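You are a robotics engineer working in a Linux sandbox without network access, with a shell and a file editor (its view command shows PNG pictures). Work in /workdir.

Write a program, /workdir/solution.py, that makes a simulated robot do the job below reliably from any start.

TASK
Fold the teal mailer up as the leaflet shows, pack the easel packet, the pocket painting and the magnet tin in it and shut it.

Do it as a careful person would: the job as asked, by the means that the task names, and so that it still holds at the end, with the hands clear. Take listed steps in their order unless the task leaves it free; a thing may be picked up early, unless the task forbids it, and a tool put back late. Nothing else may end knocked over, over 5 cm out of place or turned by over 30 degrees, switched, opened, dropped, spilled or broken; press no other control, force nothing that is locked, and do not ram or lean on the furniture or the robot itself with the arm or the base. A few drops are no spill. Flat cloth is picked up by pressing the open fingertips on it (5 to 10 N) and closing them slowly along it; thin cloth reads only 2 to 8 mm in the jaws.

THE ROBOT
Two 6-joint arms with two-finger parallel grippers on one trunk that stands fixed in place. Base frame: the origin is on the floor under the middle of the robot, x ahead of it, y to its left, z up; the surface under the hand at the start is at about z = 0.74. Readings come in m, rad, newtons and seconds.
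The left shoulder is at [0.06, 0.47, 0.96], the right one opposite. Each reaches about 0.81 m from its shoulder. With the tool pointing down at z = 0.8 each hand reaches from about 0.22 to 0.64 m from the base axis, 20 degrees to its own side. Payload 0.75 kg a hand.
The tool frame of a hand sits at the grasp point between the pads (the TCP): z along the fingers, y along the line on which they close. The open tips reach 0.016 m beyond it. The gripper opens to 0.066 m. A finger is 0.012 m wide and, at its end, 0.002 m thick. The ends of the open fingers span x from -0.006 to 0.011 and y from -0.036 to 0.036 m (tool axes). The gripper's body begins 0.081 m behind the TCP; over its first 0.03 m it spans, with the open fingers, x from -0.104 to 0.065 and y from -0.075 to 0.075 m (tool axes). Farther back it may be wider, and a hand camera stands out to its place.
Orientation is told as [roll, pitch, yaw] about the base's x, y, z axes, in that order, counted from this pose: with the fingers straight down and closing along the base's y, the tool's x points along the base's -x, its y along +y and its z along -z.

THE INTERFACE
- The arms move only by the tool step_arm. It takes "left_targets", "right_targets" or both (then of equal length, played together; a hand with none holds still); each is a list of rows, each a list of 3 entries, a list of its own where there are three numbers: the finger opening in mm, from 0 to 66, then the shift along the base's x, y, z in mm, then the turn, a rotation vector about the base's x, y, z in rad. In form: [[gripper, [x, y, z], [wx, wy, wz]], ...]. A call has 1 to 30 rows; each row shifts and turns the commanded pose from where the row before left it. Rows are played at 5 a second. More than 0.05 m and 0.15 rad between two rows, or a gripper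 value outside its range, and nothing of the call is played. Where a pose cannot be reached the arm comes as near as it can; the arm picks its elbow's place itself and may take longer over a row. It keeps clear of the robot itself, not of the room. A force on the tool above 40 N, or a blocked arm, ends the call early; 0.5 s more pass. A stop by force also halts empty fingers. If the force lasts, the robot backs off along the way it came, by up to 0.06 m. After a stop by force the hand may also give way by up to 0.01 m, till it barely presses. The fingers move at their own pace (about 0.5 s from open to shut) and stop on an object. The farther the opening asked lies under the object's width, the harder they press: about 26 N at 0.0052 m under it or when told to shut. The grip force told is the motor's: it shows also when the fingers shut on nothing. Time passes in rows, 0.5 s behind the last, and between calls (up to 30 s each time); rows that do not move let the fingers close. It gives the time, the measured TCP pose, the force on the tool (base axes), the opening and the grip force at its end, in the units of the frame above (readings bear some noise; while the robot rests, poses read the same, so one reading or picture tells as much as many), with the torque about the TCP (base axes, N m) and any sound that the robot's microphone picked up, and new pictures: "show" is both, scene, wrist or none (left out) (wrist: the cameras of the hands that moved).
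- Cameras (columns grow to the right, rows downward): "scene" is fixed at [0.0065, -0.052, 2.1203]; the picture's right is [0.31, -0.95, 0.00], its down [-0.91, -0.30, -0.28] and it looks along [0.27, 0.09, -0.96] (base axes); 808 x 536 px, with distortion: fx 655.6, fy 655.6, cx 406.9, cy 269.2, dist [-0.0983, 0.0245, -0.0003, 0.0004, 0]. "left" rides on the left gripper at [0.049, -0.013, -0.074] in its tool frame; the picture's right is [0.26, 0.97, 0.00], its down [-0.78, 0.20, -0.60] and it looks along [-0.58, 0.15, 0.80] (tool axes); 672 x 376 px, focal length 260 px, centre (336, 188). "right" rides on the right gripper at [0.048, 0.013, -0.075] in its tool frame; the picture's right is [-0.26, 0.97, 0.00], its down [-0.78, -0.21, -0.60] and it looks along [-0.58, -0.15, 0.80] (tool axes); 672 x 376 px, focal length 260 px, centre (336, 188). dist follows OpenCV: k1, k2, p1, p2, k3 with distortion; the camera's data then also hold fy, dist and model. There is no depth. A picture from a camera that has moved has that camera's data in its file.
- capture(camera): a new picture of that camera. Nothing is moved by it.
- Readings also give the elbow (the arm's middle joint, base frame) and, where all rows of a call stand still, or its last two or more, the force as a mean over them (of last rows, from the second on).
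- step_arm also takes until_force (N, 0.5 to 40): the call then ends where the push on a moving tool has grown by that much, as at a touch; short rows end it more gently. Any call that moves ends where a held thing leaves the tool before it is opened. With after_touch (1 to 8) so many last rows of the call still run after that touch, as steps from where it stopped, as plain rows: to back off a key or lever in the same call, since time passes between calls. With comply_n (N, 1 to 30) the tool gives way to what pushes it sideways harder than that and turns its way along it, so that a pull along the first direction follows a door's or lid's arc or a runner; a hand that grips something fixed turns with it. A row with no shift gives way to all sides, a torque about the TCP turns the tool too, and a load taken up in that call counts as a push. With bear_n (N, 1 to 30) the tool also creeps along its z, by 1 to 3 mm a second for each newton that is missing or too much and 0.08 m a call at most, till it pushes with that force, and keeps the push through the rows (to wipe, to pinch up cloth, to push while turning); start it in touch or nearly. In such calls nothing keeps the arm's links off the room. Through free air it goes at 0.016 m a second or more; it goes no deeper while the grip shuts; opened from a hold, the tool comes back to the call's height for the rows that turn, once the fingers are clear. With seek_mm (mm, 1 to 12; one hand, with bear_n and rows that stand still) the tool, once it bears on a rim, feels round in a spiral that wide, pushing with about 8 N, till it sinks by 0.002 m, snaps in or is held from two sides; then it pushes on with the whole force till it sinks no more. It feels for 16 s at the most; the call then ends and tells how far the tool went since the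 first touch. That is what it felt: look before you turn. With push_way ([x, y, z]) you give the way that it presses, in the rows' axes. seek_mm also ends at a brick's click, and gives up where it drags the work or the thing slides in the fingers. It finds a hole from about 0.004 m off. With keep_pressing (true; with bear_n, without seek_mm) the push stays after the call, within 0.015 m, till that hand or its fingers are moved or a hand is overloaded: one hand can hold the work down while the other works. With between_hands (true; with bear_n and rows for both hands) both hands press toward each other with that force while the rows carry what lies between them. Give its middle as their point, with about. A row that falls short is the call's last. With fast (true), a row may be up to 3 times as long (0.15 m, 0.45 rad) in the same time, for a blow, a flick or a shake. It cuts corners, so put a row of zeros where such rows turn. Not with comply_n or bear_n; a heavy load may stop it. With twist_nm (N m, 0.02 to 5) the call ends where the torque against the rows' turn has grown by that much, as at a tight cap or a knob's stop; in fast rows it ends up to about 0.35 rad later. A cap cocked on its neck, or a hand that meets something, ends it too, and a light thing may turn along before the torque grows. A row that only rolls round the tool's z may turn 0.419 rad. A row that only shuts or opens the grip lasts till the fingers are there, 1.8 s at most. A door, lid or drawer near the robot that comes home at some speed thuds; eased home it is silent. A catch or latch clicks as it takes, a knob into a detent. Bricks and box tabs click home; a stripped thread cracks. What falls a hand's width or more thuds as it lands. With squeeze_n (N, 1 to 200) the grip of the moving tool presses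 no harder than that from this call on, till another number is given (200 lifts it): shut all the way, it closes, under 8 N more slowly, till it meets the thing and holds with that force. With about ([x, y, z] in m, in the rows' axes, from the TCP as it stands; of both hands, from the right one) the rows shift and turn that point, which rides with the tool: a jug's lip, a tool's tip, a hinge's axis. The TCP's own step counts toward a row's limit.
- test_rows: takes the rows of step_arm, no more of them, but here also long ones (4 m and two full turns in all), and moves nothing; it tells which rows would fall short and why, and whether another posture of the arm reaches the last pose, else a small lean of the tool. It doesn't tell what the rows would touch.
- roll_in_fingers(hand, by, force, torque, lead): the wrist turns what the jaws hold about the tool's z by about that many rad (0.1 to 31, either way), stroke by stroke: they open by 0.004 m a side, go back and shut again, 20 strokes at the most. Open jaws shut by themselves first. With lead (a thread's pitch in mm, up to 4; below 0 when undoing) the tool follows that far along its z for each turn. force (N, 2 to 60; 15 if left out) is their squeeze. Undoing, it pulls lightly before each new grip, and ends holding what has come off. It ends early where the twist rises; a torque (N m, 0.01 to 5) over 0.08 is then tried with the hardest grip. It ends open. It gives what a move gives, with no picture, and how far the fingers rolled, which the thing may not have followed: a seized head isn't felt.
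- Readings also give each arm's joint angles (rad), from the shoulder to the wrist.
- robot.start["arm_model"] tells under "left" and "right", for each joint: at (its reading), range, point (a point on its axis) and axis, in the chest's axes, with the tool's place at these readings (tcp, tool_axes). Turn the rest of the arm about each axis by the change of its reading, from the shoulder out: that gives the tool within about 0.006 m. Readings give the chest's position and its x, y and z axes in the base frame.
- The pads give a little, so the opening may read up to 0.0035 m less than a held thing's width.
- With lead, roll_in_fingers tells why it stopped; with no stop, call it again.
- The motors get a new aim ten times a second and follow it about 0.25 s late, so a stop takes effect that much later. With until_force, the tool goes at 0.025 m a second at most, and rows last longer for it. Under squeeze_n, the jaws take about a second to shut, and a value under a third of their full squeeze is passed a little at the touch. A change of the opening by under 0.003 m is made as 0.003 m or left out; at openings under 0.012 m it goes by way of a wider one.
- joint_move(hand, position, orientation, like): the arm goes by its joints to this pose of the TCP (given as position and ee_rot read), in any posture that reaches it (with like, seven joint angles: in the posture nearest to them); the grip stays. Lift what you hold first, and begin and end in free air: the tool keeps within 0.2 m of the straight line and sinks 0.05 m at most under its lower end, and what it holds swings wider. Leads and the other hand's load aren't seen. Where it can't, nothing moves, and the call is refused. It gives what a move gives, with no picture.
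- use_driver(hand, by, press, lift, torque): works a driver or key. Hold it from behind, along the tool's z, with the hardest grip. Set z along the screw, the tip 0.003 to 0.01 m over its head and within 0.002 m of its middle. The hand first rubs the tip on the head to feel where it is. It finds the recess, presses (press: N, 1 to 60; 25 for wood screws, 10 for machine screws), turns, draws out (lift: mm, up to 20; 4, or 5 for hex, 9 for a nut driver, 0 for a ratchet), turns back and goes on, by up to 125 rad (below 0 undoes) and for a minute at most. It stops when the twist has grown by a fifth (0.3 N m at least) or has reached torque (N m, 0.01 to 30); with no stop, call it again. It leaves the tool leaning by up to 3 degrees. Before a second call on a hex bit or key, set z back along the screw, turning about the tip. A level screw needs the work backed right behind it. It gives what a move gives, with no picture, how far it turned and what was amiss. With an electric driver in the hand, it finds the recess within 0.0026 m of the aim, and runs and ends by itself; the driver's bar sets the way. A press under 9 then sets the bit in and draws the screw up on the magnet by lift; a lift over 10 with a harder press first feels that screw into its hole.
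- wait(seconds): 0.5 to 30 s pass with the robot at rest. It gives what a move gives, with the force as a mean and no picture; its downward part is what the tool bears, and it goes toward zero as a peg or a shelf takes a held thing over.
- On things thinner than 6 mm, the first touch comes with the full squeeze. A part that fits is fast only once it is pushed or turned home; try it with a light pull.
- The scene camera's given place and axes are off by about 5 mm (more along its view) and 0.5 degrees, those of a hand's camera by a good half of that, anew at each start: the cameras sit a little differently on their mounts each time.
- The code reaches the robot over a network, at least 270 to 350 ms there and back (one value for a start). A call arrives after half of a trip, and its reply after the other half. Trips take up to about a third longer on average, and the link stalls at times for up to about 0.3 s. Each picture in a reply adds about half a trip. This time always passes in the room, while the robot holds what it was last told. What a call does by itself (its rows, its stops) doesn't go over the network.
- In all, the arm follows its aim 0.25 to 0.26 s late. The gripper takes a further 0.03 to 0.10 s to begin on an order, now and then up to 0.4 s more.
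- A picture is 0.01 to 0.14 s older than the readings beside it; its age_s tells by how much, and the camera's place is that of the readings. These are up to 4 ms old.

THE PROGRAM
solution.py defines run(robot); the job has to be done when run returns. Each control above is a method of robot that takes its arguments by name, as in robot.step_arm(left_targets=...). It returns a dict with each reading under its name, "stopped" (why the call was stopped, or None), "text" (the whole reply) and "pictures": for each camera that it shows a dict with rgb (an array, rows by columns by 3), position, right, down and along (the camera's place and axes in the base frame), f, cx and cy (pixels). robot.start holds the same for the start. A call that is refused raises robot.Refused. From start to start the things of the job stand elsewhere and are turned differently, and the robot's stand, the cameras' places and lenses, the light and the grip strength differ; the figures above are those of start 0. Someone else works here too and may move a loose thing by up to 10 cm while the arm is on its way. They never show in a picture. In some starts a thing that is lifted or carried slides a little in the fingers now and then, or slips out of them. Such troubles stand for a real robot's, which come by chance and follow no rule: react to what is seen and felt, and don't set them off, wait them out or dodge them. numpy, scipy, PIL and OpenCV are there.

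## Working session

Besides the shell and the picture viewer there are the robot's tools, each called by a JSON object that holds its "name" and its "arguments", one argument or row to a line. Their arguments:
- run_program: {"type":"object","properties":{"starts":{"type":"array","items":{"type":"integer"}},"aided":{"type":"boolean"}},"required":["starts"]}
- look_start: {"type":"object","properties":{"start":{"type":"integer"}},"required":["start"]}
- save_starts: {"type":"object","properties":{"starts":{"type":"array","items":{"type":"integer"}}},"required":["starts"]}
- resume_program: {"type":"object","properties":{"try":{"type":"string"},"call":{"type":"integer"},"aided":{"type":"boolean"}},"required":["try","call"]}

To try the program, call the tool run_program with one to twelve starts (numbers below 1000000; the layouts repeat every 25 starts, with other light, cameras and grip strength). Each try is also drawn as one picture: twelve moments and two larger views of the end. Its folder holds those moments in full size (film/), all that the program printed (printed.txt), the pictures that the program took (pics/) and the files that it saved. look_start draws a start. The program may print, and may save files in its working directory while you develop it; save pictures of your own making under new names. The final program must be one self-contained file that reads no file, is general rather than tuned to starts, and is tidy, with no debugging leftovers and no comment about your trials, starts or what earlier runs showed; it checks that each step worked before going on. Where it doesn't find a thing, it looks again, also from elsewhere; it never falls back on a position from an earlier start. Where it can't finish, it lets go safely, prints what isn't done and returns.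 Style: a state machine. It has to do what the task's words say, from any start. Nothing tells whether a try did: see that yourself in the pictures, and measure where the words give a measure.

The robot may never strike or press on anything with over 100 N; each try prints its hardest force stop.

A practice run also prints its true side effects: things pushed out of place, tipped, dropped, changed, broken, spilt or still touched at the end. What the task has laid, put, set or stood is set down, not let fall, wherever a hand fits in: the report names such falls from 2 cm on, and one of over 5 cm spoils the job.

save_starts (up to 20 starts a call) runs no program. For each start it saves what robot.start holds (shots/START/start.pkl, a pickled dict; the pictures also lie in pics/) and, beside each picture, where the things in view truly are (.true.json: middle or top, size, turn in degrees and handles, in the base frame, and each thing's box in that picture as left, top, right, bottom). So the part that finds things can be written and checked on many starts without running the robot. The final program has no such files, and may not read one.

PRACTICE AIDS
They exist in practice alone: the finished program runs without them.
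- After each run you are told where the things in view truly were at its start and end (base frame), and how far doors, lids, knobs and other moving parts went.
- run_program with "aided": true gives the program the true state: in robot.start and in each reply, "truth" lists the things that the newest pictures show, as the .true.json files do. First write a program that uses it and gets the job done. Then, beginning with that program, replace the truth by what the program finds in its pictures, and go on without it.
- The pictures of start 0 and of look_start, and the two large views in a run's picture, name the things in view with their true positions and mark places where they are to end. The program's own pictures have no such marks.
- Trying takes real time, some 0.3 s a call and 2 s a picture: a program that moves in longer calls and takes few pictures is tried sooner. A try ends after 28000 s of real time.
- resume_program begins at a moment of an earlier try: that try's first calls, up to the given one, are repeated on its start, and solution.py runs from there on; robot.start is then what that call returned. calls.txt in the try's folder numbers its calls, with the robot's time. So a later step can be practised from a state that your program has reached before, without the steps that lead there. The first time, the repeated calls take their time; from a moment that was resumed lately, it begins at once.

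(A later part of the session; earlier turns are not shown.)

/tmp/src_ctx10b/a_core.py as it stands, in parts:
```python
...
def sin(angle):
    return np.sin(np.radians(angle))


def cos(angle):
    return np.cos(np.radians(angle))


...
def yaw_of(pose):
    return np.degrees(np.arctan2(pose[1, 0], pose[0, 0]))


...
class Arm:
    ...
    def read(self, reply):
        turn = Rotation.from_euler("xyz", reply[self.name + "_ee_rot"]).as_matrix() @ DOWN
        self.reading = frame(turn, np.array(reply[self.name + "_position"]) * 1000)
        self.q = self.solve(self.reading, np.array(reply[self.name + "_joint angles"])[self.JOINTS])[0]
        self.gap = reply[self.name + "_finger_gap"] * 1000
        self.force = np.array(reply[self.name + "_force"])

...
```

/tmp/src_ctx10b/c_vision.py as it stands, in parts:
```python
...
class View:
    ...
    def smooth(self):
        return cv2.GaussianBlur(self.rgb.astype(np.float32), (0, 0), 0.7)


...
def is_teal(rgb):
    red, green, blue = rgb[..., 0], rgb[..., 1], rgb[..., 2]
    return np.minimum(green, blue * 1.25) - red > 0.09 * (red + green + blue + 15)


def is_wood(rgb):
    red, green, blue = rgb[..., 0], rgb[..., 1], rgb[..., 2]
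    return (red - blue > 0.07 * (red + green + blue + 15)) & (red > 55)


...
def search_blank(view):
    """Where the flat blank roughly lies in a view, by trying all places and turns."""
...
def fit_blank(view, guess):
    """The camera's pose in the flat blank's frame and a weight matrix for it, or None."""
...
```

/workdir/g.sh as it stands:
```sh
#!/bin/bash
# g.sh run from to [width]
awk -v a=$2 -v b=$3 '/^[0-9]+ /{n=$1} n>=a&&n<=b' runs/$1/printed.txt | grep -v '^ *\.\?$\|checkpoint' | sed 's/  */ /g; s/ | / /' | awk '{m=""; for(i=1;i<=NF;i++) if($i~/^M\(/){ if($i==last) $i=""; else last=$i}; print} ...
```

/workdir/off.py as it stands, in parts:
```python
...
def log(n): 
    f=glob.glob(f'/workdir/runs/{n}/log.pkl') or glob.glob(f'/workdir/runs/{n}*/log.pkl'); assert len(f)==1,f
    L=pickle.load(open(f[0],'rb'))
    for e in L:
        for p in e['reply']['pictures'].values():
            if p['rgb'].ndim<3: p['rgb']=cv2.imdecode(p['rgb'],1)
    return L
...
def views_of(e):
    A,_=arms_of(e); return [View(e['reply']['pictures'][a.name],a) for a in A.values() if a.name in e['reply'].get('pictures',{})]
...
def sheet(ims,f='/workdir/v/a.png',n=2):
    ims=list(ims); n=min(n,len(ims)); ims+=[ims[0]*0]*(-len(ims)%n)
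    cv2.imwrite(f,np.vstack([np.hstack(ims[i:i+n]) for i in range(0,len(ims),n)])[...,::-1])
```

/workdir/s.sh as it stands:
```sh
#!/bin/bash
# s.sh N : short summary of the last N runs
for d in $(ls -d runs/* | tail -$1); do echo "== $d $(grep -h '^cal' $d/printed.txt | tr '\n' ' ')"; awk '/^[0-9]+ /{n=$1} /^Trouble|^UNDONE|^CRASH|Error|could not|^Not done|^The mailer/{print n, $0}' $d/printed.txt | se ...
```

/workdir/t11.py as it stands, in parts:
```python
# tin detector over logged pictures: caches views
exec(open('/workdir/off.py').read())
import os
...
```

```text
truly, parts that move: teal mailer right back ear turns from 90 (shut) to 0 (open) degrees: 0 at the start, 0 to 157.3 on the way, 89.5 at the end; teal mailer back wall turns from 90 (shut) to 0 (open) degrees: -0 at the start, -0.2 to 91.1 on the way, 91.1 at the end; teal mailer right outer wall turns from 90 (shut) to 0 (open) degrees: 0 at the start, 0 to 90.6 on the way, 89.6 at the end; teal mailer right lid wing turns from 90 (shut) to 0 (open) degrees: 0 at the start, 0 to 151.4 on the way, 89.2 at the end; teal mailer right wall top turns from 90 (shut) to 0 (open) degrees: -0 at the start, -0 to 96.6 on the way, 85.3 at the end; teal mailer lid turns from 90 (shut) to 0 (open) degrees: -0 at the start, -1.7 to 91.5 on the way, 91.4 at the end; teal mailer right inner wall turns from 90 (shut) to 0 (open) degrees: -0 at the start, -0 to 105.8 on the way, 94 at the end; teal mailer right front ear turns from 90 (shut) to 0 (open) degrees: -0 at the start, -18.4 to 167.6 on the way, 89.5 at the end
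                                                                                                                                                                                                                                                                                                                                                                                                                                                                                                                                                                                                                                                                                                                                                                                                                                                                                                                                                                                                                                                                                                                                                                                                                                                                                                                                                                                                                                                                                                                                                                                                                                                                                                                                                                                                                                                                                                                                                                                                                                                                                                                                                                                                                                                                                                                                                                                                                                                                                                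                                                                                                  .

start 62: the program ran to its end; ended at 1285 s after 444 calls; force stops 0; side effects: none; picture: runs/065_start62/film.png
truly, at the start (base frame, m): teal mailer middle [0.336, -0.09, 0.75], turned -89.0 degrees; easel packet middle [0.495, -0.293, 0.757], turned 173.0 degrees; teal mailer inside top [0.34, -0.09, 0.752], turned -89.0 degrees; pocket painting middle [0.376, 0.207, 0.757], turned 61.0 degrees; magnet tin middle [0.503, 0.088, 0.757], turned -89.0 degrees; teal mailer left inner wall middle [0.334, 0.108, 0.75], turned to -0.0 degrees (shut 90.0, open 0.0); teal mailer left wall top middle [0.334, 0.071, 0.75], turned to -0.0 degrees (shut 90.0, open 0.0); teal mailer left outer wall middle [0.335, 0.033, 0.75], turned to 0.0 degrees (shut 90.0, open 0.0); teal mailer left front ear middle [0.248, 0.018, 0.75], turned to -0.0 degrees (shut 90.0, open 0.0); teal mailer left back ear middle [0.422, 0.02, 0.75], turned to 0.0 degrees (shut 90.0, open 0.0); teal mailer right outer wall middle [0.338, -0.213, 0.75], turned to 0.0 degrees (shut 90.0, open 0.0); teal mailer right wall top middle [0.338, -0.251, 0.75], turned to -0.0 degrees (shut 90.0, open 0.0); teal mailer right inner wall middle [0.339, -0.288, 0.75], turned to -0.0 degrees (shut 90.0, open 0.0); teal mailer right back ear middle [0.425, -0.197, 0.75], turned to 0.0 degrees (shut 90.0, open 0.0); teal mailer left lid wing middle [0.51, 0.015, 0.75], turned to 0.0 degrees (shut 90.0, open 0.0); teal mailer right front ear middle [0.251, -0.2, 0.75], turned to -0.0 degrees (shut 90.0, open 0.0)
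truly, at the end (base frame, m): teal mailer right wall top middle [0.382, -0.095, 0.82], turned to 85.4 degrees (shut 90.0, open 0.0); teal mailer left wall top middle [0.363, 0.075, 0.82], turned to 89.8 degrees (shut 90.0, open 0.0); teal mailer right lid wing middle [0.383, -0.087, 0.792], turned to 89.2 degrees (shut 90.0, open 0.0); teal mailer right outer wall middle [0.382, -0.098, 0.785], turned to 89.6 degrees (shut 90.0, open 0.0); teal mailer left lid wing middle [0.365, 0.067, 0.792], turned to 89.2 degrees (shut 90.0, open 0.0); teal mailer left outer wall middle [0.362, 0.078, 0.785], turned to 89.6 degrees (shut 90.0, open 0.0); teal mailer right inner wall middle [0.382, -0.091, 0.786], turned to 94.0 degrees (shut 90.0, open 0.0); teal mailer left inner wall middle [0.363, 0.071, 0.786], turned to 89.6 degrees (shut 90.0, open 0.0); teal mailer lid middle [0.373, -0.01, 0.817], turned to 91.4 degrees (shut 90.0, open 0.0); teal mailer front wall middle [0.318, -0.016, 0.785], turned to 89.3 degrees (shut 90.0, open 0.0); teal mailer tuck flap middle [0.321, -0.016, 0.784], turned to 88.2 degrees (shut 90.0, open 0.0); packing board middle [0.417, -0.089, 0.744], turned -89.0 degrees; teal mailer back wall middle [0.425, -0.004, 0.785], turned to 91.1 degrees (shut 90.0, open 0.0)
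truly, parts that move: teal mailer left inner wall turns from 90 (shut) to 0 (open) degrees: -0 at the start, -0 to 105.5 on the way, 89.6 at the end; teal mailer left wall top turns from 90 (shut) to 0 (open) degrees: -0 at the start, -0 to 98.9 on the way, 89.8 at the end; teal mailer left outer wall turns from 90 (shut) to 0 (open) degrees: 0 at the start, 0 to 90.4 on the way, 89.6 at the end; teal mailer left front ear turns from 90 (shut) to 0 (open) degrees: -0 at the start, -22.8 to 164.9 on the way, 89.5 at the end; teal mailer left back ear turns from 90 (shut) to 0 (open) degrees: 0 at the start, 0 to 153.8 on the way, 89.5 at the end; teal mailer right outer wall turns from 90 (shut) to 0 (open) degrees: 0 at the start, 0 to 90.5 on the way, 89.6 at the end; teal mailer right wall top turns from 90 (shut) to 0 (open) degrees: -0 at the start, -0 to 98.5 on the way, 85.4 at the end; teal mailer right inner wall turns from 90 (shut) to 0 (open) degrees: -0 at the start, -0 to 107.5 on the way, 94 at the end
                                                                                                                                                                                                                                                                                                                                                                                                                                                                                                                                                                                                                                                                                                                                                                                                                                                                                                                                                                                                                                                                                                                                                                                                                                                                                                                                                                                                                      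                                                                                                                                                                                                                                                                                                                                                                                                                                                                                                                                                                                                                                                                                                                                                                                                                                                                                                                                                                                                                                                                                                                                                                            .
```

```bash
cd /workdir; ./s.sh 12 | uniq -f1; ./g.sh 065_start46 17 24 100 | grep -v 'find.* 0\.[0-2]'; ./g.sh 065_start57 17 26 100 | grep -v 'find.* 0\.[0-2]'
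```

```text
== runs/065_start42 cal 12 miss 1.5 (377,126) 
309  'pack the magnet tin, the pocket painting and the easel packet': the pocket painting has moved.
324  'pack the magnet tin, the pocket painting and the easel packet': the pocket painting is not where it was seen.
340 UNDONE ['pack the magnet tin, the pocket painting and the easel packet', "fold the lid's wings and tuck flap", 'shut the lid']
== runs/065_start43 cal 12 miss 1.6 (336,125) 
407 UNDONE []
== runs/065_start46 
16  'find the flat mailer': the flat mailer is not to be seen.
48 UNDONE ['find the flat mailer', 'make room for the work', 'fold the back ears', 'raise the back wall', 'raise the front wall', 
== runs/065_start47 cal 12 miss 1.5 (336,-22) 
417 UNDONE []
== runs/065_start48 cal 12 miss 1.8 (337,-24) 
428 UNDONE []
== runs/065_start50 cal 11 miss 1.8 (283,99) 
420 UNDONE []
== runs/065_start52 cal 12 miss 1.6 (336,48) 
405 UNDONE []
== runs/065_start54 cal 11 miss 2.1 (280,60) 
141  'raise the front wall': a move ended early: stopped in row 4 (left hand): the force on the tool passed its limit at 40 N (the
446 UNDONE []
== runs/065_start56 cal 12 miss 3.2 (280,-46) 
19  'make room for the work': the magnet tin has moved.
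445 UNDONE []
== runs/065_start57 cal 12 miss 1.7 (340,-22) 
18  'make room for the work': the pocket painting is not where it was seen.
41  'make room for the work': the pocket painting has moved.
41 UNDONE ['make room for the work', 'fold the back ears', 'raise the back wall', 'raise the front wall', 'fold the front ears', '
== runs/065_start58 cal 12 miss 1.7 (274,6) 
286  'pack the magnet tin, the pocket painting and the easel packet': a move ended early: stopped in row 3 (left hand): the held t
306  'pack the magnet tin, the pocket painting and the easel packet': the magnet tin has moved.
444 UNDONE []
== runs/065_start62 cal 12 miss 1.5 (337,-93) 
20  'make room for the work': the easel packet has moved.
444 UNDONE []
17 l(330,299,948) e(2,-2,4) F(1,0,1) g66.0 M(287,128)y0 
18 r(326,-302,944) e(-2,-1,0) F(-2,-1,0) g66.0 
19 l(297,146,883) e(0,1,-1) F(-3,4,0) g66.0 
20 l(349,179,836) e(-1,1,-2) F(0,-1,1) g66.0 
21 l(312,263,839) e(0,0,0) F(4,-2,-2) g66.0 
22 l(400,130,854) e(0,0,-1) F(-5,3,0) g66.0 
23 l(456,261,898) e(0,0,-1) F(5,-3,0) g66.0 
24 l(385,161,870) e(-1,0,-1) F(4,-3,-2) g66.0 
17 find_things l(-53,311,229) e(2,0,2) F(0,0,-3) g65.9 r(-65,-291,228) e(1,-2,2) F(3,2,0) g65.9 M(33
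 find magnet 0.99 (553,206,8) y2 [(545,206,8) y7 t0]
 find pocket 0.86 (383,300,8) y-100 [(376,300,8) y-100 t0]
 find easel 0.62 (194,526,8) y91 [(507,-342,8) y120 t0]
 find pocket 0.38 (182,-559,8) y89 [(376,300,8) y-100 t0]
 find easel 0.90 (511,-345,8) y120 [(507,-342,8) y120 t0]
18 pick l(48,322,72) e(0,0,-1) F(-3,2,0) g65.9 
 find pocket 0.56 (383,300,8) y-100 [(376,300,8) y-100 t0]
Trouble in the step 'make room for the work': the pocket painting is not where it was seen.
19 back_off l(49,322,71) e(1,0,-2) F(-5,1,1) g65.9 
20 l(49,322,72) e(1,0,-1) F(-4,1,1) g65.9 
21 l(49,322,132) e(1,0,1) F(0,0,-3) g65.9 
22 l(50,322,134) e(1,0,2) F(0,0,-2) g65.9 
23 r(-67,-292,227) e(-1,-3,1) F(3,1,0) g65.9 
24 r(-67,-292,227) e(-1,-3,1) F(1,1,0) g65.9 
25 r(-67,-292,228) e(0,-1,1) F(3,3,1) g65.9 
26 look_over l(-59,174,198) e(1,-1,-2) F(-2,2,0) g65.9 r(-58,-174,199) e(2,1,-1) F(-2,-4,-1) g65.9 
 see (340,-23)y1 
```

```bash
cd /workdir && cat src/c_wares.py; sed -n '1,/^class Sight/p' src/c_vision.py; cat pv.py
```

```text
# ------------------------------------------------------- finding the things

THICK = 16.0
Thing = namedtuple("Thing", "name length width sure trait points pattern")


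def gaudiness(rgb):
    """Thin light lines, green and blue."""
    red, green, blue = np.moveaxis(rgb, -1, 0)
    ground = cv2.morphologyEx(red.copy(), cv2.MORPH_OPEN, np.ones((9, 9), np.uint8))
    pairs = ((red, ground), (green, np.maximum(red, blue)), (blue, np.maximum(red, green)))
    return np.dstack([np.maximum(a - b, 0) / (a + 30) for a, b in pairs])


def pinkness(rgb):
    """Pink, or the white of a glare on it."""
    red, green, blue = rgb[..., :1], rgb[..., 1:2], rgb[..., 2:]
    pink = np.minimum(red - green - 15, 3 * (blue - green) + 25) / (red + 30) * 4
    glare = np.minimum((np.minimum(red, blue) - 185) / 30, (np.minimum(red, blue) - green + 8) / 12)
    return np.clip(np.maximum(pink, glare), 0, 1)


def inkiness(rgb):
    """Dark print on the colour of wood, and that colour."""
    ground = cv2.morphologyEx(np.ascontiguousarray(rgb), cv2.MORPH_CLOSE, np.ones((11, 11), np.uint8))
    wood = is_wood(ground).astype(np.float32)
    return np.dstack([np.log((ground[..., 0] + 30) / (rgb[..., 0] + 30)) * wood, 0.6 * wood])


def soft(image):
    return np.atleast_3d(cv2.GaussianBlur(image, (0, 0), 1.4))


def describe(name, length, width, sure, trait, ground, marks, margin=-1.0):
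    """A thing by the look of its top: marks are (left, right, bottom, top, colour, stencil) on a ground colour."""
    face = np.full((240, 240, 3), ground, np.float32)
    for left, right, bottom, top, ink, stencil in marks:
        patch = face[int(120 - 2 * top):int(120 - 2 * bottom), int(120 + 2 * left):int(120 + 2 * right)]
        patch += (ink - patch) * cv2.resize(stencil, patch.shape[1::-1], interpolation=cv2.INTER_AREA)[..., None]
    x, y = np.meshgrid(*[np.arange(-size / 2 - margin, size / 2 + margin + 0.1) for size in (length, width)])
    pattern = soft(trait(sample(cv2.GaussianBlur(face, (0, 0), 1.6), np.dstack([119.5 + 2 * x, 119.5 - 2 * y]))))
    return Thing(name, length, width, sure, trait, np.dstack([x, y, 0 * x]), pattern)


def lettering(text):
    ink = cv2.putText(np.zeros((160, 900), np.uint8), text, (20, 110), cv2.FONT_HERSHEY_SIMPLEX, 4, 1, 16)
    x, y, width, height = cv2.boundingRect(ink)
    return ink[y:y + height, x:x + width].astype(np.float32)


SOLID = np.ones((1, 1), np.float32)
DISC = cv2.circle(np.zeros((201, 201), np.float32), (100, 100), 100, 1, -1)
TIN = describe("magnet tin", 54, 54, 0.75, pinkness, (150, 150, 150), [(-24, 24, -24, 24, (240, 100, 160), DISC)], 5)
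PAINTING = describe("pocket painting", 76, 51, 0.62, gaudiness, (40, 110, 110), [
    (-1, 38, 9, 25.5, (50, 120, 40), SOLID), (-38, -1, -25.5, -9, (35, 65, 130), SOLID), (-38, 38, -9.5, 9.5, (150, 115, 100), SOLID),
    (-38, 38, -7, 7, (30, 33, 42), SOLID), (-38, 38, -2, 2, (170, 155, 40), SOLID)], 5)
EASEL = describe("easel packet", 100, 40, 0.75, inkiness, (205, 170, 115), [
    *[(left, left + width, -0.5, 10, (70, 55, 35), lettering(letter)) for letter, left, width in zip(
        "MINIEASEL", (-41, -29, -25, -14, -6.5, 2, 13, 23, 33), (10.5, 2, 9.5, 2.5, 8, 10.5, 9, 8.5, 8))],
    (-19.5, 19.5, -14.5, -6.5, (70, 55, 35), lettering("Pyojinmu"))])
THINGS = [TIN, PAINTING, EASEL]

FINGER = np.array([(x, y, z) for z, xs, ys in ((17, (-3, 9), (-1, 3)), (-29, (-20, 19), (3, 21)), (-50, (-28, 29), (5, 27)))
                   for x in xs for y in ys], float)


def unhidden(view):
    """The view's picture with a fourth channel that is 1 where the hand's fingers leave it free."""
    free = np.ones(view.rgb.shape[:2], np.float32)
    for flip in (1, -1):
        corners = view.pixels(carry(inverse(view.pose()) @ view.arm.true_pose(view.q), (FINGER + [0, view.gap / 2, 0]) * [1, flip, 1]))
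        cv2.fillConvexPoly(free, cv2.convexHull(corners.astype(np.int32)), 0)
    return np.dstack([view.smooth(), free])


def agreement(product, seen, known, share):
    """A correlation from sums of products and squares, lessened by a wrong contrast or if only a share is in sight."""
    return product / np.sqrt((0.9 * seen + 0.1 * known) * (0.1 * seen + 0.9 * known) + 1e-6) * np.interp(share, [0.25, 0.4, 0.7], [0, 0.8, 1])


def traits_at(thing, view, image, points):
    """The thing's trait on a 1 mm grid of points in the camera's frame, and which of them are in sight."""
    seen = sample(image, view.pixels(points))
    return soft(thing.trait(seen[..., :3])), soft(seen[..., 3])[..., 0] > 0.97


def likeness(thing, view, image, pose):
    """How well the picture fits the thing's top at a pose in the camera's frame."""
    values, free = traits_at(thing, view, image, carry(pose, thing.points))
    if free.mean() < 0.3:
        return 0.0
    a, b = (values[free] - values[free].mean(0) for values in (values, thing.pattern))
    return agreement((a * b).sum(), (a * a).sum(), (b * b).sum(), free.mean())


def find_thing(thing, view, plane, reach):
    """The likeness and the pose of the thing's top where it fits best, within reach of a plane's origin."""
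    image, plane_seen, cells = unhidden(view), inverse(view.pose()) @ plane, int(reach / 2) + 28
    x, y = np.meshgrid(*[np.arange(-2 * cells, 2 * cells + 1.0)] * 2)
    values, free = traits_at(thing, view, image, carry(plane_seen, np.dstack([x, y, 0 * x])))
    free = free[::2, ::2].astype(np.float32)
    values = values[::2, ::2] * free[..., None]
    squares, trials = (values ** 2).sum(2), []

    def total(layer, kernel):
        return cv2.matchTemplate(np.ascontiguousarray(layer), np.ascontiguousarray(kernel), cv2.TM_CCORR)

    x, y = np.meshgrid(*[np.arange(-56.0, 57, 2)] * 2)
    for yaw in range(0, 360, 360 if thing is TIN else 6):
        spots = (np.dstack([x, y, 0 * x]) @ rz(yaw) - thing.points[0, 0])[..., :2]
        shape = (sample(np.ones(thing.pattern.shape[:2], np.float32), spots) > 0.99).astype(np.float32)
        pattern = np.atleast_3d(sample(thing.pattern - thing.pattern.mean((0, 1)), spots)) * shape[..., None]
        count = total(free, shape) + 1e-3
        a = np.array([total(layer, shape) for layer in np.moveaxis(values, 2, 0)])
        b = np.array([total(free, layer) for layer in np.moveaxis(pattern, 2, 0)])
        spread_a = np.maximum(total(squares, shape) - (a * a).sum(0) / count, 0)
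        spread_b = np.maximum(total(free, (pattern ** 2).sum(2)) - (b * b).sum(0) / count, 1)
        product = total(values, pattern) - (a * b).sum(0) / count
        _, best, _, place = cv2.minMaxLoc(agreement(product, spread_a, spread_b, count / shape.sum()))
        trials.append((best, [*(2.0 * (np.array(place) - cells + 28)), yaw]))

    def misfit(trial):
        return -likeness(thing, view, image, plane_seen @ frame(rz(trial[2]), [*trial[:2], 0]))

    fit = min((minimize(misfit, trial, method="Nelder-Mead",
                        options={"initial_simplex": trial + 1.5 * np.eye(4, 3, -1), "xatol": 0.1, "fatol": 0.01})
               for _, trial in sorted(trials)[-3:]), key=lambda result: result.fun)
    return -fit.fun, plane @ frame(rz(fit.x[2]), [*fit.x[:2], 0])


# ----------------------------------------------------------------- cameras

class View:
    """A picture of a hand's camera, with the arm's state when it was taken."""

    def __init__(self, picture, arm):
        self.arm, self.q, self.gap = arm, arm.q, arm.gap
        self.rgb, self.f = picture["rgb"], picture["f"]
        self.centre = np.array([picture["cx"], picture["cy"]]) - 0.5
        axes = spin(spin_of(np.array([picture[key] for key in ("right", "down", "along")]).T))
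        self.mount = inverse(arm.reading) @ frame(axes, np.array(picture["position"]) * 1000)

    def pose(self, errors=None):
        errors = self.arm.errors if errors is None else errors
        return self.arm.true_pose(self.q, errors) @ self.mount @ nudge(errors[12:])

    def pixels(self, points):
        """The pixels of points that are given in the camera's frame."""
        return points[..., :2] / np.maximum(points[..., 2:], 1.0) * self.f + self.centre

    def smooth(self):
        return cv2.GaussianBlur(self.rgb.astype(np.float32), (0, 0), 0.7)


def sample(image, pixels):
    pixels = np.clip(pixels, -9, 9999).astype(np.float32)
    return cv2.remap(image, pixels[..., 0], pixels[..., 1], cv2.INTER_LINEAR)


def is_teal(rgb):
    red, green, blue = rgb[..., 0], rgb[..., 1], rgb[..., 2]
    return np.minimum(green, blue * 1.25) - red > 0.09 * (red + green + blue + 15)


def is_wood(rgb):
    red, green, blue = rgb[..., 0], rgb[..., 1], rgb[..., 2]
    return (red - blue > 0.07 * (red + green + blue + 15)) & (red > 55)


def is_bare(rgb):
    """Wood, cut card or anything else that is light and plainly not the mailer's face."""
    return is_wood(rgb) | ((rgb[..., 0] > 120) & (rgb[..., 0] > 0.85 * rgb[..., 1]))


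def blank_edges(step=3.0):
    """Points along the flat blank's outline and its outward normals there."""
    points, normals = [], []
    for a, b in zip(BLANK, np.roll(BLANK, -1, 0)):
        length, along = np.linalg.norm(b - a), unit(b - a)
        for distance in np.arange(2.5, length - 2.5, step) if length > 8 else ():
            points.append(a + along * distance)
            normals.append((along[1], -along[0], 0))
    return np.array(points), np.array(normals)


def search_blank(view):
    """Where the flat blank roughly lies in a view, by trying all places and turns."""
    cell, corner = 5.0, np.array([-200.0, -700.0])
    x, y = np.meshgrid(np.arange(240) * cell + corner[0], np.arange(280) * cell + corner[1], indexing="ij")
    rgb = sample(view.smooth(), view.pixels(carry(inverse(view.pose()), np.dstack([x, y, 0 * x + BOARD_Z]))))
    votes = is_teal(rgb).astype(np.float32) - is_wood(rgb)
    best = (0.0, None)
    for yaw in range(-30, 31, 2):
        shape = np.zeros((131, 131), np.float32)
        outline = BLANK @ rz(yaw)[:2, :2].T / cell + 65
        cv2.fillPoly(shape, [np.round(outline[:, ::-1] * 16).astype(np.int32)], 1.0, shift=4)
        _, score, _, (column, row) = cv2.minMaxLoc(cv2.matchTemplate(votes, shape / shape.sum(), cv2.TM_CCORR))
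        if score > best[0]:
            best = (score, frame(rz(yaw), [*(corner + cell * (np.array([row, column]) + 65)), BOARD_Z]))
    return best[1] if best[0] > 0.15 else None


def fit_blank(view, guess):
    """The camera's pose in the flat blank's frame and a weight matrix for it, or None."""
    points, normals = blank_edges()
    image, camera = view.smooth(), inverse(guess) @ view.pose()
    for reach in (20, 14, 8, 4, 3):
        facing = ((camera[:2, 3] - points) * normals[:, :2]).sum(1) > 0
        edge = np.c_[points, np.where(facing, 0, CARD)]
        seen = carry(inverse(camera), edge)
        pixels = view.pixels(seen)
        along = unit(view.pixels(carry(inverse(camera), edge + np.cross([0, 0, 0.1], normals))) - pixels)
        across = np.c_[-along[:, 1], along[:, 0]]
        offsets = np.arange(-reach - 5, reach + 5.1, 0.5)
        rgb = sample(image, pixels[:, None] + across[:, None] * offsets[:, None])
        teal, wood, slope = is_teal(rgb), is_wood(rgb), np.gradient(rgb[..., 0], axis=1)
        score = slope[:, 10:-10] * (teal[:, :-20] | teal[:, 5:-15]) * (wood[:, 15:-5] & wood[:, 18:-2])
        found = np.flatnonzero((score.max(1) > 3) & (seen[:, 2] > 30))
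        if len(found) < 80:
            return None
        near = score[found].argmax(1)[:, None] + np.arange(7, 14)
        weight = np.maximum(slope[found[:, None], near], 0) ** 2
        hits = pixels[found] + across[found] * ((offsets[near] * weight).sum(1) / weight.sum(1))[:, None]

        def misses(six):
            moved = view.pixels(carry(inverse(nudge(six)), seen[found]))
            return np.r_[((moved - hits) * across[found]).sum(1), six * reach * np.repeat([0.01, 0.035], 3)]

        fit = least_squares(misses, np.zeros(6), loss="cauchy", f_scale=max(0.4, reach / 6), max_nfev=15)
        camera = camera @ nudge(fit.x)
    if np.mean(abs(fit.fun) < 0.6) < 0.75:
        return None
    spread = np.linalg.inv(fit.jac.T @ fit.jac) * 0.25 + np.diag(np.repeat([0.3, 0.1], 3) ** 2)
    return camera, np.linalg.cholesky(np.linalg.inv(spread)).T


FINGER_EDGES = np.array([[(14.1, 14.7, -12.9), (8.3, 2.1, 16.3)], [(7.4, 0, 16), (-1.4, 0, 16)],
                         [(-1.4, 0, 16), (-18.3, 4.7, -30.3)]])


def fit_fingers(views):
    """A function that tells how badly a camera mount error fits the open fingers' outline."""
    view = views[0]
    image = cv2.GaussianBlur(np.percentile([v.rgb[..., 1] for v in views], 80, axis=0).astype(np.float32), (0, 0), 1)
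    runs = np.repeat(FINGER_EDGES[:, 1] - FINGER_EDGES[:, 0], 10, 0)
    points = np.repeat(FINGER_EDGES[:, 0], 10, 0) + runs * np.tile(np.linspace(0.1, 0.9, 10), 3)[:, None]
    points = points + [0, view.gap / 2, 0]
    points, runs = np.r_[points, points * [1, -1, 1]], np.r_[runs, runs * [-1, 1, -1]]

    def project(six, what=points):
        return view.pixels(carry(inverse(view.mount @ nudge(six)), what))

    def misses(six):
        return ((project(six) - hits) * across).sum(1)

    shift = np.zeros(3)
    for reach in (25, 16, 8, 4, 3):
        six = np.r_[shift, 0, 0, 0]
        along = unit(project(six, points + runs * 0.01) - project(six))
        across, offsets = np.c_[-along[:, 1], along[:, 0]], np.arange(-reach, reach, 0.25)
        slope = np.gradient(np.log(sample(image, project(six)[:, None] + across[:, None] * offsets[:, None]) + 60), axis=1)
        hits = project(six) + across * offsets[slope.argmax(1)][:, None]
        shift = least_squares(lambda s: misses(np.r_[s, 0, 0, 0]), shift, loss="cauchy", f_scale=reach / 4).x
    return misses


def calibrate(sightings, pose):
    """Fit both arms' errors and the blank's pose to (view, camera pose, weight) triples."""
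    arms = {view.arm.side: view.arm for view, _, _ in sightings}
    fingers = {side: fit_fingers([v for v, _, _ in sightings if v.arm.side == side]) for side in arms}
    spread = np.array([0.7, 0.4, 0.4, 2, 2, 4, 2, 2, 2, 0.25, 0.25, 0.25, 3, 3, 3, 0.25, 0.25, 0.25])

    def unpack(x):
        return pose @ nudge([x[0], x[1], 0, 0, 0, x[2]]), dict(zip(arms, x[3:].reshape(-1, 18) * spread))

    def misses(x):
        blank, errors = unpack(x)
        parts = [share * weight @ nudge_of(inverse(blank @ camera) @ view.pose(errors[view.arm.side]))
                 for share, (view, camera, weight) in zip(trust, sightings)]
        return np.concatenate(parts + [fingers[side](errors[side][12:]) * 0.3 for side in arms] + [x[3:]])

    x, trust = np.zeros(3 + 18 * len(arms)), np.ones(len(sightings))
    for _ in range(3):
        fit = least_squares(misses, x, x_scale=100.0, max_nfev=4)
        x, off = fit.x, np.linalg.norm(fit.fun[:6 * len(trust)].reshape(-1, 6), axis=1) / trust
        trust = np.minimum(1.0, 6.0 / off)
    blank, errors = unpack(x)
    for side, arm in arms.items():
        arm.errors = errors[side]
    return blank, np.median(off)


# ------------------------------------------------- tracking the folded card

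def map_panels():
    """An image of the flat blank, 2 pixels a mm, that holds each panel's number."""
    image = np.full((1300, 1300), -1, np.float32)
    for index, panel in enumerate(PANELS.values()):
        cv2.fillPoly(image, [np.round((panel.outline * 2 + 650) * 16).astype(np.int32)], index, shift=4)
    return image


def trace_rims(step=4.0):
    """Points round each panel: its number, the point, the outward normal and whether the card is cut there."""
    rims = []
    for index, (name, panel) in enumerate(PANELS.items()):
        joined = [i for i, other in enumerate(PANELS) if other == panel.parent or PANELS[other].parent == name]
        for a, b in zip(panel.outline, np.roll(panel.outline, -1, 0)):
            length, along = np.linalg.norm(b - a), unit(b - a)
            for distance in np.arange(2.5, length - 2, step):
                point, normal = a + along * distance, np.array([along[1], -along[0]])
                column, row = ((point + normal) * 2 + 650.5).astype(int)
                cut = PANEL_MAP[row, column] not in joined
                rims.append((index, [*(point + normal * (0 if cut else 1)), 0], [*normal, 0], cut))
    return [np.array(column) for column in zip(*rims)]


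def hangs_on(name, other):
    return name is not None and (name == other or hangs_on(PANELS[name].parent, other))


PANEL_MAP = map_panels()
RIMS = trace_rims()
CREASES = list(PANELS)[1:]
LID = list(PANELS).index("lid")
CORNERS = [np.array(column) for column in zip(*[(index, (*corner, CARD / 2, 1)) for index, panel in enumerate(PANELS.values())
                                                for corner in panel.outline])]
MOVED_BY = np.array([[hangs_on(name, crease) for crease in CREASES] for name in PANELS])


class Sight:
# pv.py run call[:cam] ... -> v/a.png
import sys,pickle,glob,cv2,numpy as np
f=sorted(glob.glob(f'/workdir/runs/{sys.argv[1]}*/log.pkl'))[0]; L={e['n']:e for e in pickle.load(open(f,'rb'))}
ims=[]
for a in sys.argv[2:]:
    n,*c=a.split(':'); P=L[int(n)]['reply']['pictures']
    for k in P:
        if c and k[0] not in c[0]: continue
        im=P[k]['rgb'].copy(); im=cv2.imdecode(im,1) if im.ndim<3 else im
        if len(c)>1:
            x,y,w=map(int,c[1].split(',')); h=w*376//672; im=im[max(0,y-h//2):y+h//2,max(0,x-w//2):x+w//2]
        im=cv2.resize(im,(672,376),interpolation=cv2.INTER_CUBIC); cv2.putText(im,f'{n} {k}',(5,18),0,.6,(255,0,0),2); ims.append(im)
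if len(ims)%2 and len(ims)>1: ims.append(ims[0]*0)
out=ims[0] if len(ims)==1 else np.vstack([np.hstack(ims[i:i+2]) for i in range(0,len(ims),2)])
cv2.imwrite('/workdir/v/a.png',out[...,::-1])
```

```bash
cd /workdir && cat > t20.py <<'E'
exec(open('/workdir/off.py').read())
ims=[]
for a in sys.argv[1:]:
    run,ns=a.split(':'); E={e['n']:e for e in log(run)}
    for n in ns.split(','):
        for k,p in E[int(n)]['reply']['pictures'].items():
            im=p['rgb'].copy(); cv2.putText(im,f'{run} {n} {k}',(5,18),0,.6,(255,0,255),2); ims.append(im)
sheet(ims)
E
./g.sh 065_start42 305 340 100 | grep -A1 'pick\|Trouble' | grep -v '^--\|back_off'; ./g.sh 065_start42 308 309; ./g.sh 065_start57 28 41 100 | grep -A3 'pick' | grep -v '^--\|back_off'; python t20.py 065_start46:4,11 065_start57:18 065_start42:309
```

```text
308 pick l(208,344,75) e(0,1,2) F(-6,2,0) g66.0 
 find pocket 0.84 (557,344,8) y85 [(560,343,8) y85 t0]
Trouble in the step 'pack the magnet tin, the pocket painting and the easel packet': the pocket pain
324 pick l(254,422,75) e(0,-2,2) F(-7,0,1) g66.0 
 find pocket 0.53 (593,430,8) y85 [(598,428,8) y85 t0]
Trouble in the step 'pack the magnet tin, the pocket painting and the easel packet': the pocket pain
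340 pick l(257,422,75) e(0,-1,2) F(-7,0,0) g66.0 
 find pocket 0.52 (593,430,8) y85 [(598,428,8) y85 t0]
Trouble in the step 'pack the magnet tin, the pocket painting and the easel packet': the pocket pain
UNDONE ['pack the magnet tin, the pocket painting and the easel packet', "fold the lid's wings and t
308 pick l(208,344,75) e(0,1,2) F(-6,2,0) g66.0 M(373,-11)y4 
 find pocket 0.84 (557,344,8) y85 [(560,343,8) y85 t0]
309 l(207,345,30) e(-2,1,2) F(0,0,2) g66.0 
 find pocket 0.80 (571,377,8) y85 [(578,383,8) y85 t0]
Trouble in the step 'pack the magnet tin, the pocket painting and the easel packet': the pocket painting has moved.
28 pick l(46,325,70) e(-2,2,-3) F(1,0,2) g65.9 M(335,-22)y1 
 find pocket 0.59 (382,301,8) y-100 [(376,300,8) y-100 t0]
Trouble in the step 'make room for the work': the pocket painting is not where it was seen.
40 pick l(47,323,70) e(-1,0,-3) F(1,0,1) g65.9 
 find pocket 0.85 (382,301,8) y-100 [(376,300,8) y-100 t0]
41 l(45,324,25) e(-1,1,-3) F(1,0,2) g65.9 
 find pocket 0.67 (341,263,8) y-101 [(335,269,8) y-100 t0]
```

View /workdir/v/a.png

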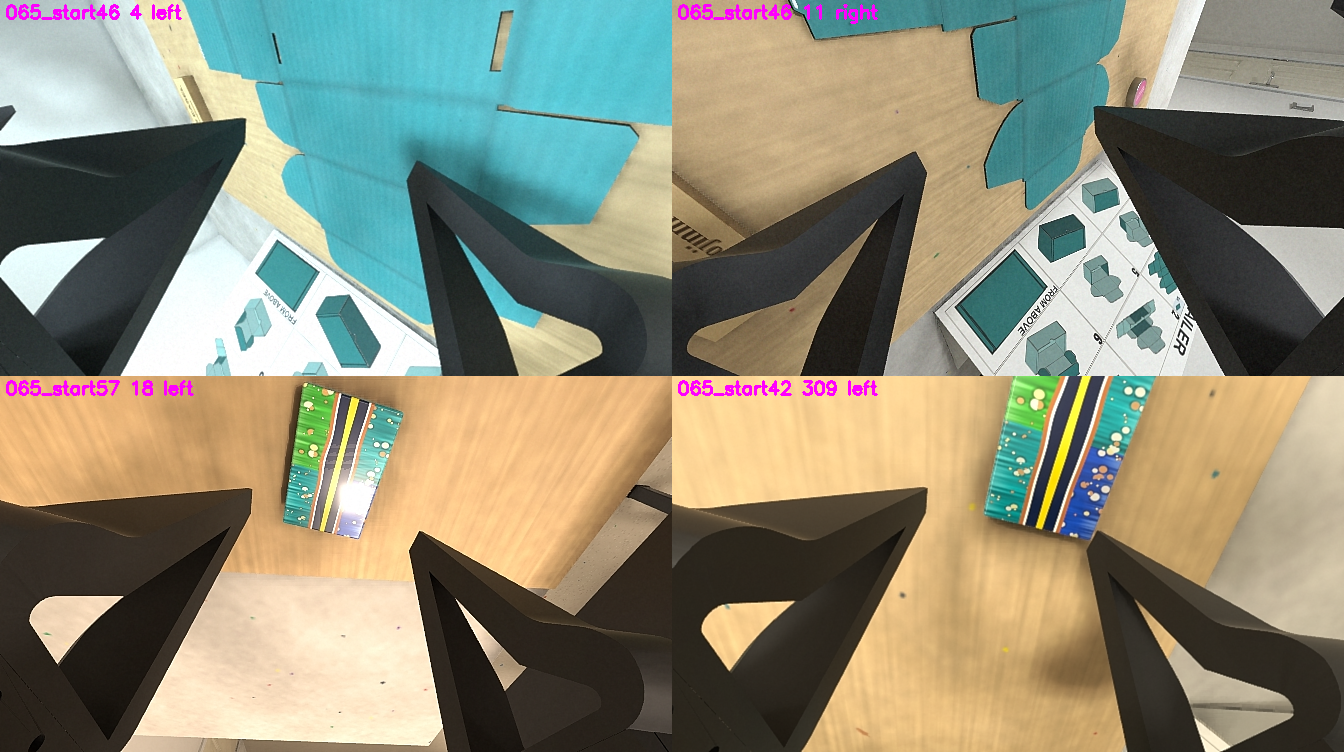

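```bash
cd /workdir && cat > t21.py <<'E'
exec(open('/workdir/off.py').read())
import inspect
src=open('src/c_vision.py').read(); s=src[src.index('def fit_blank'):src.index('FINGER_EDGES =')]
s=s.replace('''        if len(found) < 80:
            return None''','''        if len(found) < 80:
            print('few',reach,len(found),end=' '); return None''').replace('''    if np.mean(abs(fit.fun) < 0.6) < 0.75:''','''    print('n',len(found),'in',round(np.mean(abs(fit.fun) < 0.6),2),round(np.mean(abs(fit.fun) < 1),2),end=' ')
    if np.mean(abs(fit.fun) < 0.6) < 0.75:''')
exec(s)
for run in sys.argv[1:]:
  for e in log(run)[:16]:
    for v in views_of(e):
        g=search_blank(v); print(e['n'],v.arm.name,None if g is None else (g[:2,3].round(),round(yaw_of(g))),end=' ')
        if g is not None: fit_blank(v,g)
        im=v.smooth(); w=is_wood(im); t=is_teal(im); print('wood',np.median(im[w],0).round(),'teal',np.median(im[t],0).round())
E
python t21.py 065_start46; ./g.sh 065_start54 134 143 200
```

```text
3 left (array([290., 120.]), 4) n 220 in 0.98 0.98 wood [188. 178. 140.] teal [ 67. 152. 162.]
4 left (array([310., 100.]), 4) n 178 in 0.98 0.99 wood [219. 208. 165.] teal [ 86. 189. 201.]
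5 left (array([295., 110.]), 4) n 231 in 0.99 1.0 wood [206. 196. 156.] teal [ 75. 167. 177.]
6 left (array([270.,  85.]), 4) n 161 in 0.98 0.99 wood [204. 194. 155.] teal [ 68. 155. 165.]
7 left (array([285.,  95.]), 2) n 328 in 0.94 0.97 wood [177. 168. 133.] teal [ 62. 139. 147.]
8 left (array([240.,  85.]), 14) n 164 in 0.95 0.98 wood [210. 201. 160.] teal [ 75. 165. 175.]
10 right (array([275., 125.]), 4) n 135 in 0.94 0.97 wood [192. 167. 129.] teal [ 75. 151. 155.]
11 right (array([670., 145.]), -4) few 20 5 wood [190. 165. 125.] teal [ 65. 134. 137.]
12 right (array([260., 120.]), 10) n 276 in 0.99 1.0 wood [183. 159. 122.] teal [ 71. 144. 147.]
13 right (array([235.,   5.]), 30) few 4 79 wood [191. 166. 126.] teal [ 69. 141. 144.]
14 right (array([160.,  35.]), 2) n 91 in 0.35 0.44 wood [194. 169. 130.] teal [ 63. 129. 132.]
15 right (array([275.,  90.]), 4) n 244 in 0.97 0.99 wood [229. 201. 156.] teal [ 83. 167. 171.]
134 r(-118,-71,69) e(2,-1,-1) F(-2,-5,1) g29.9 M(394,-1)y0 
135 r(-116,-43,18) e(1,-4,-1) F(1,0,2) g29.9 
136 r(-116,-43,5) e(0,-4,1) F(-2,-4,11) g29.7 
137 l(7,31,5) e(0,1,2) F(8,4,29) g66.0 r(-107,-38,5) e(1,1,1) F(-18,-7,6) g32.3 
138 r(-104,-37,11) e(-18,3,-38) F(-1,0,1) g29.9 M(396,-1)y1 ['stopped in row 4 (left hand): the force on the tool passed its limit at 40 N (the readings are from after the stop); the commanded pose is
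139 l(7,30,5) e(0,0,0) F(-2,2,1) g66.0 
140 r(-105,-37,11) e(0,-1,0) F(2,1,0) g29.9 
141 l(7,30,5) e(1,1,2) F(-2,2,24) g66.0 
Trouble in the step 'raise the front wall': a move ended early: stopped in row 4 (left hand): the force on the tool passed its limit at 40 N (the readings are from after the stop); the commanded pose 
142 back_off r(-104,-36,11) e(1,0,0) F(0,1,1) g29.9 
143 r(-104,-36,11) e(1,0,0) F(1,2,-1) g29.9 
```

```bash
cd /workdir && ./g.sh 065_start54 320 446 150 | grep -A2 'set_down\|lies_inside' | grep -v '^--'; ./g.sh 065_start54 426 446 150; python - <<'E'
import pickle,numpy as np
L=pickle.load(open('/workdir/runs/065_start54/log.pkl','rb'))
last={}
for e in L[370:]:
    T={t['name']:t for t in e['reply'].get('truth',[])}
    if 'teal mailer' in T:
        m=np.array(T['teal mailer']['centre'])
        for k in ('easel packet','pocket painting','magnet tin'):
            if k in T:
                c=(np.array(T[k]['centre'])-m)*1000
                if k not in last or np.linalg.norm(c-last[k])>2: print(e['n'],k,c.round(),T[k]['yaw'],T[k]['tilt']); last[k]=c
E
```

```text
336 set_down l(6,2,7) e(2,1,4) F(-1,1,8) g52.1 
337 l(7,3,6) e(2,2,3) F(-1,4,6) g65.8 M(360,-14)y2 
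338 l(7,2,93) e(0,-1,1) F(0,1,-3) g66.0 
339 lies_inside l(-15,1,104) e(0,1,-1) F(4,-8,-2) g66.0 
 find magnet 0.98 (376,-11,11) y4 [(367,-13,11) y-21 t0]
340 l(-47,191,118) e(3,1,-2) F(2,-4,0) g66.0 
354 set_down l(7,3,22) e(1,1,3) F(-1,-1,6) g50.4 
355 l(7,4,17) e(0,3,-2) F(0,1,1) g64.2 
356 l(7,4,87) e(0,-1,-1) F(0,-1,-2) g64.2 
357 lies_inside l(-16,1,102) e(-1,1,-3) F(5,-8,-2) g64.2 
 find pocket 0.84 (374,-12,27) y-177 [(365,-12,27) y-177 t0]
 find pocket 0.80 (375,-13,11) y-177 [(365,-12,27) y-177 t0]
372 set_down r(7,2,42) e(2,-2,2) F(0,0,3) g38.7 M(361,-14)y2 
373 r(9,1,44) e(4,-2,4) F(-1,-3,7) g52.4 
374 r(8,2,97) e(-1,0,2) F(0,1,-3) g52.8 
375 lies_inside r(-16,1,104) e(-1,1,-1) F(3,7,-2) g65.8 
 find easel 0.92 (383,11,43) y-107 [(376,11,43) y-106 t0]
 find easel 0.85 (388,8,27) y-105 [(376,11,43) y-106 t0]
426 r(-38,-91,225) e(2,-1,0) F(-2,-4,-1) g66.0 M(362,-13)y3 
 see (371,-13)y3 Lid=-1 T=56 LW=109[90] LT=90[93] LI=90[86] 
427 r(54,8,210) e(3,-1,1) F(0,0,3) g53.9 
428 r(-14,10,113) e(-1,2,3) F(-2,0,5) g54.6  T=118 Lid=39 B=91
429 r(-15,11,100) e(1,2,5) F(0,0,6) g52.4 M(362,-14)y3 T=121 Lid=48 
430 r(-14,13,98) e(0,5,11) F(-6,-6,7) g52.4 M(362,-13)y3 Lid=52 
431 r(-22,12,90) e(3,5,9) F(-2,-2,4) g66.0 M(362,-14)y4 Lid=67 T=106 
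432 r(-25,11,85) e(1,4,7) F(-1,0,12) g65.6  Lid=80 T=98
433 l(-35,178,141) e(2,-1,2) F(0,0,-3) g66.0 
434 l(-43,179,144) e(2,-1,4) F(0,1,-3) g66.0  Lid=82
435 r(-23,10,147) e(2,-1,-3) F(1,-1,-3) g66.0 M(362,-18)y4 
436 look_at_lid r(-30,-177,136) e(-2,0,-2) F(-1,1,2) g66.0 
437 r(-40,-170,79) e(-2,0,-1) F(1,0,2) g66.0 
 see (371,-15)y4 Lid=83 LW=109[89] LT=90[93] LI=90[86] RW=84[90] RT=90[86] RI=90[94] 
438 r(-45,-180,140) e(0,0,0) F(4,3,-1) g66.0 
439 press_lid r(-39,-4,121) e(1,1,0) F(-2,-6,-1) g66.0 
440 r(-39,-3,82) e(1,2,11) F(-2,0,25) g66.0  Lid=84 T=95 LW=88
441  Lid=88 T=92 F=89
442 r(-40,-3,120) e(0,2,-1) F(0,0,-3) g66.0 
443 look_at_lid r(-23,-174,107) e(0,-1,-3) F(2,0,2) g66.0 
444 r(-40,-170,79) e(-2,0,-1) F(2,-1,2) g66.0 
 see (371,-15)y4 Lid=89 LW=109[88] LT=90[93] RW=84[90] RT=90[86] RI=90[94] 
445 r(-45,-181,141) e(0,-1,1) F(3,2,-1) g66.0 
446 look_over l(-57,172,202) e(3,-3,2) F(0,0,-3) g66.0 r(-57,-174,201) e(3,1,1) F(-1,-1,-2) g66.0 
 see (371,-16)y4 T=87 LW=109[88] LT=90[93] RW=84[90] RT=90[86] RI=90[94] 
UNDONE []
371 easel packet [ 1. -4. 98.] -88.0 17
371 pocket painting [ 5.  2. 26.] -177.0 0
371 magnet tin [ 7.  1. 10.] -21.0 0
372 easel packet [ 6. -1. 48.] -88.0 17
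373 easel packet [16. 25. 42.] -106.0 0
373 pocket painting [ 1.  2. 26.] -177.0 0
373 magnet tin [ 4.  2. 10.] -20.0 0
391 easel packet [14. 24. 41.] -106.0 0
391 pocket painting [-1.  1. 25.] -177.0 0
402 easel packet [16. 24. 42.] -107.0 0
402 pocket painting [ 1.  1. 26.] -177.0 0
431 easel packet [15. 26. 42.] -105.0 12
432 easel packet [15. 29. 42.] -108.0 27
433 pocket painting [ 1. -2. 26.] -175.0 0
440 easel packet [14. 29. 39.] -108.0 27
441 easel packet [14. 28. 36.] -109.0 28
441 pocket painting [  2. -10.  26.] -173.0 1
441 magnet tin [ 5.  0. 10.] -18.0 0
```

```bash
cd /workdir
cat > t22.py <<'E'
import pickle,glob,sys,numpy as np
for d in sorted(sum([glob.glob(f'runs/{a}*') for a in sys.argv[1:]],[])):
    L=pickle.load(open(d+'/log.pkl','rb')); P=open(d+'/printed.txt').read().split('\n'); out=''
    def rel(e,k):
        T={t['name']:t for t in e['reply'].get('truth',[])}
        if k not in T or 'teal mailer' not in T: return None
        m=T['teal mailer']; a=np.radians(m['yaw']+90); c=(np.array(T[k]['centre'])-m['centre'])*1000
        return np.array([c[0]*np.cos(a)+c[1]*np.sin(a),-c[0]*np.sin(a)+c[1]*np.cos(a),c[2],(T[k]['yaw']-m['yaw']+45)%90-45])
    E={e['n']:e for e in L}
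    for l in P:
        if ' set_down ' in l:
            n=int(l.split()[0]); g=float(l.split(' g')[1].split()[0]); k='easel packet' if g<45 else 'pocket painting' if g<51.3 else 'magnet tin'
            a,b=rel(E[n],k),rel(E[n+2],k)
            if a is not None and b is not None and abs(a[1])<60:
                F=[x for x in P if x.startswith(f'{n+1} ')][0].split('F(')[1].split(')')[0].split(',')[2]
                out+=f" | {k[0]} {a[:3].round().astype(int)} d{(b-a)[[0,1,3]].round().astype(int)} F{F}"
    print(d[5:],' '.join(out.split()))
E
python t22.py 058 065; ./g.sh 065_start54 370 373 150 | grep -v find;  python t20.py 065_start54:371,375
```

```text
058_start10 | m [ 4 0 11] d[0 1 0] F7 | p [ 4 -1 26] d[-1 6 -2] F1 | e [ 5 -1 48] d[0 0 0] F2
058_start16 | m [ 3 1 10] d[1 0 0] F1 | p [ 3 -1 26] d[ 0 2 -1] F0 | e [ 4 2 48] d[ 0 -2 1] F8
058_start19 | m [ 5 2 11] d[0 0 0] F1 | p [ 4 -1 26] d[0 0 0] F0 | e [ 5 0 48] d[0 0 0] F2
058_start20 | m [ 3 3 10] d[ 1 -1 0] F6 | p [ 3 0 26] d[0 0 0] F1 | e [ 5 -2 47] d[-1 -2 0] F7
058_start24 | m [ 5 2 10] d[0 1 0] F7 | p [ 7 2 26] d[0 0 0] F1 | e [ 4 1 48] d[0 0 0] F1
058_start25 | m [ 6 0 10] d[0 1 0] F7 | p [ 5 0 26] d[0 6 0] F1 | e [ 5 1 48] d[ 0 -1 0] F8
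058_start3 | m [ 7 2 10] d[0 0 0] F7 | p [ 6 2 26] d[0 2 0] F1
058_start34 | m [ 5 -3 10] d[0 0 0] F0 | p [ 5 -1 26] d[-1 -2 0] F-1 | e [ 5 -1 47] d[ 1 -1 0] F8
058_start36 | m [ 5 1 10] d[0 0 0] F7 | p [ 4 0 26] d[ 0 -1 0] F2 | e [ 1 -2 48] d[ 0 -2 1] F8
058_start38 | m [ 7 2 10] d[-1 0 0] F6 | p [ 6 -1 26] d[-1 4 0] F7 | e [ 4 0 48] d[1 0 0] F8
058_start39 | m [ 5 1 10] d[1 1 0] F6 | p [ 5 0 26] d[-1 6 1] F2 | e [ 3 -1 48] d[-1 0 1] F3
058_start40 | m [ 2 -1 10] d[-1 0 0] F6 | p [ 3 -3 26] d[0 1 0] F2 | e [ 5 1 48] d[-1 -1 1] F7
065_start42 | m [ 5 1 10] d[ 0 -1 0] F6
065_start43 | m [ 8 -2 10] d[0 0 0] F0 | p [ 7 -2 26] d[0 0 0] F0 | e [ 3 0 48] d[-2 -1 0] F7
065_start46 
065_start47 | m [ 7 2 10] d[-1 0 0] F7 | p [ 6 0 26] d[0 6 0] F6 | e [ 1 -3 48] d[-1 0 1] F3
065_start48 | m [ 5 1 11] d[0 1 0] F6 | p [ 4 1 26] d[0 0 0] F1 | e [ 6 -1 47] d[-2 -2 1] F8
065_start50 | m [ 5 1 10] d[0 0 0] F6 | p [ 3 1 26] d[ 1 -1 0] F1 | e [ 4 2 48] d[2 0 1] F6
065_start52 | m [ 3 1 10] d[ 0 -1 0] F5 | p [ 2 0 26] d[0 0 0] F1 | e [ 3 2 47] d[2 0 1] F2
065_start54 | m [ 6 1 10] d[1 0 0] F6 | p [ 5 2 26] d[0 0 0] F1 | e [ 6 -1 48] d[ 10 26 -18] F7
065_start56 | m [ 3 0 10] d[0 0 1] F6 | p [ 2 0 26] d[0 0 0] F0 | e [ 3 3 48] d[ 1 -2 1] F6
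065_start57 
065_start58 | m [ 4 2 10] d[0 1 0] F4 | p [ 4 0 26] d[-2 5 -1] F6 | e [ 3 1 47] d[ 1 -2 0] F7
065_start62 | m [ 7 0 10] d[0 0 0] F0 | p [ 5 0 26] d[ 0 -1 0] F0 | e [ 7 -2 47] d[-1 -2 0] F7
370 r(0,-2,92) e(0,-2,0) F(-4,-6,1) g38.7 M(360,-14)y2 
371 l(-43,177,139) e(2,-3,-1) F(-1,0,1) g64.2 
 see (371,-13)y3 LT=90[93] LI=90[86] RT=90[86] RI=90[94] misfit 0.25
372 set_down r(7,2,42) e(2,-2,2) F(0,0,3) g38.7 M(361,-14)y2 
373 r(9,1,44) e(4,-2,4) F(-1,-3,7) g52.4 
```

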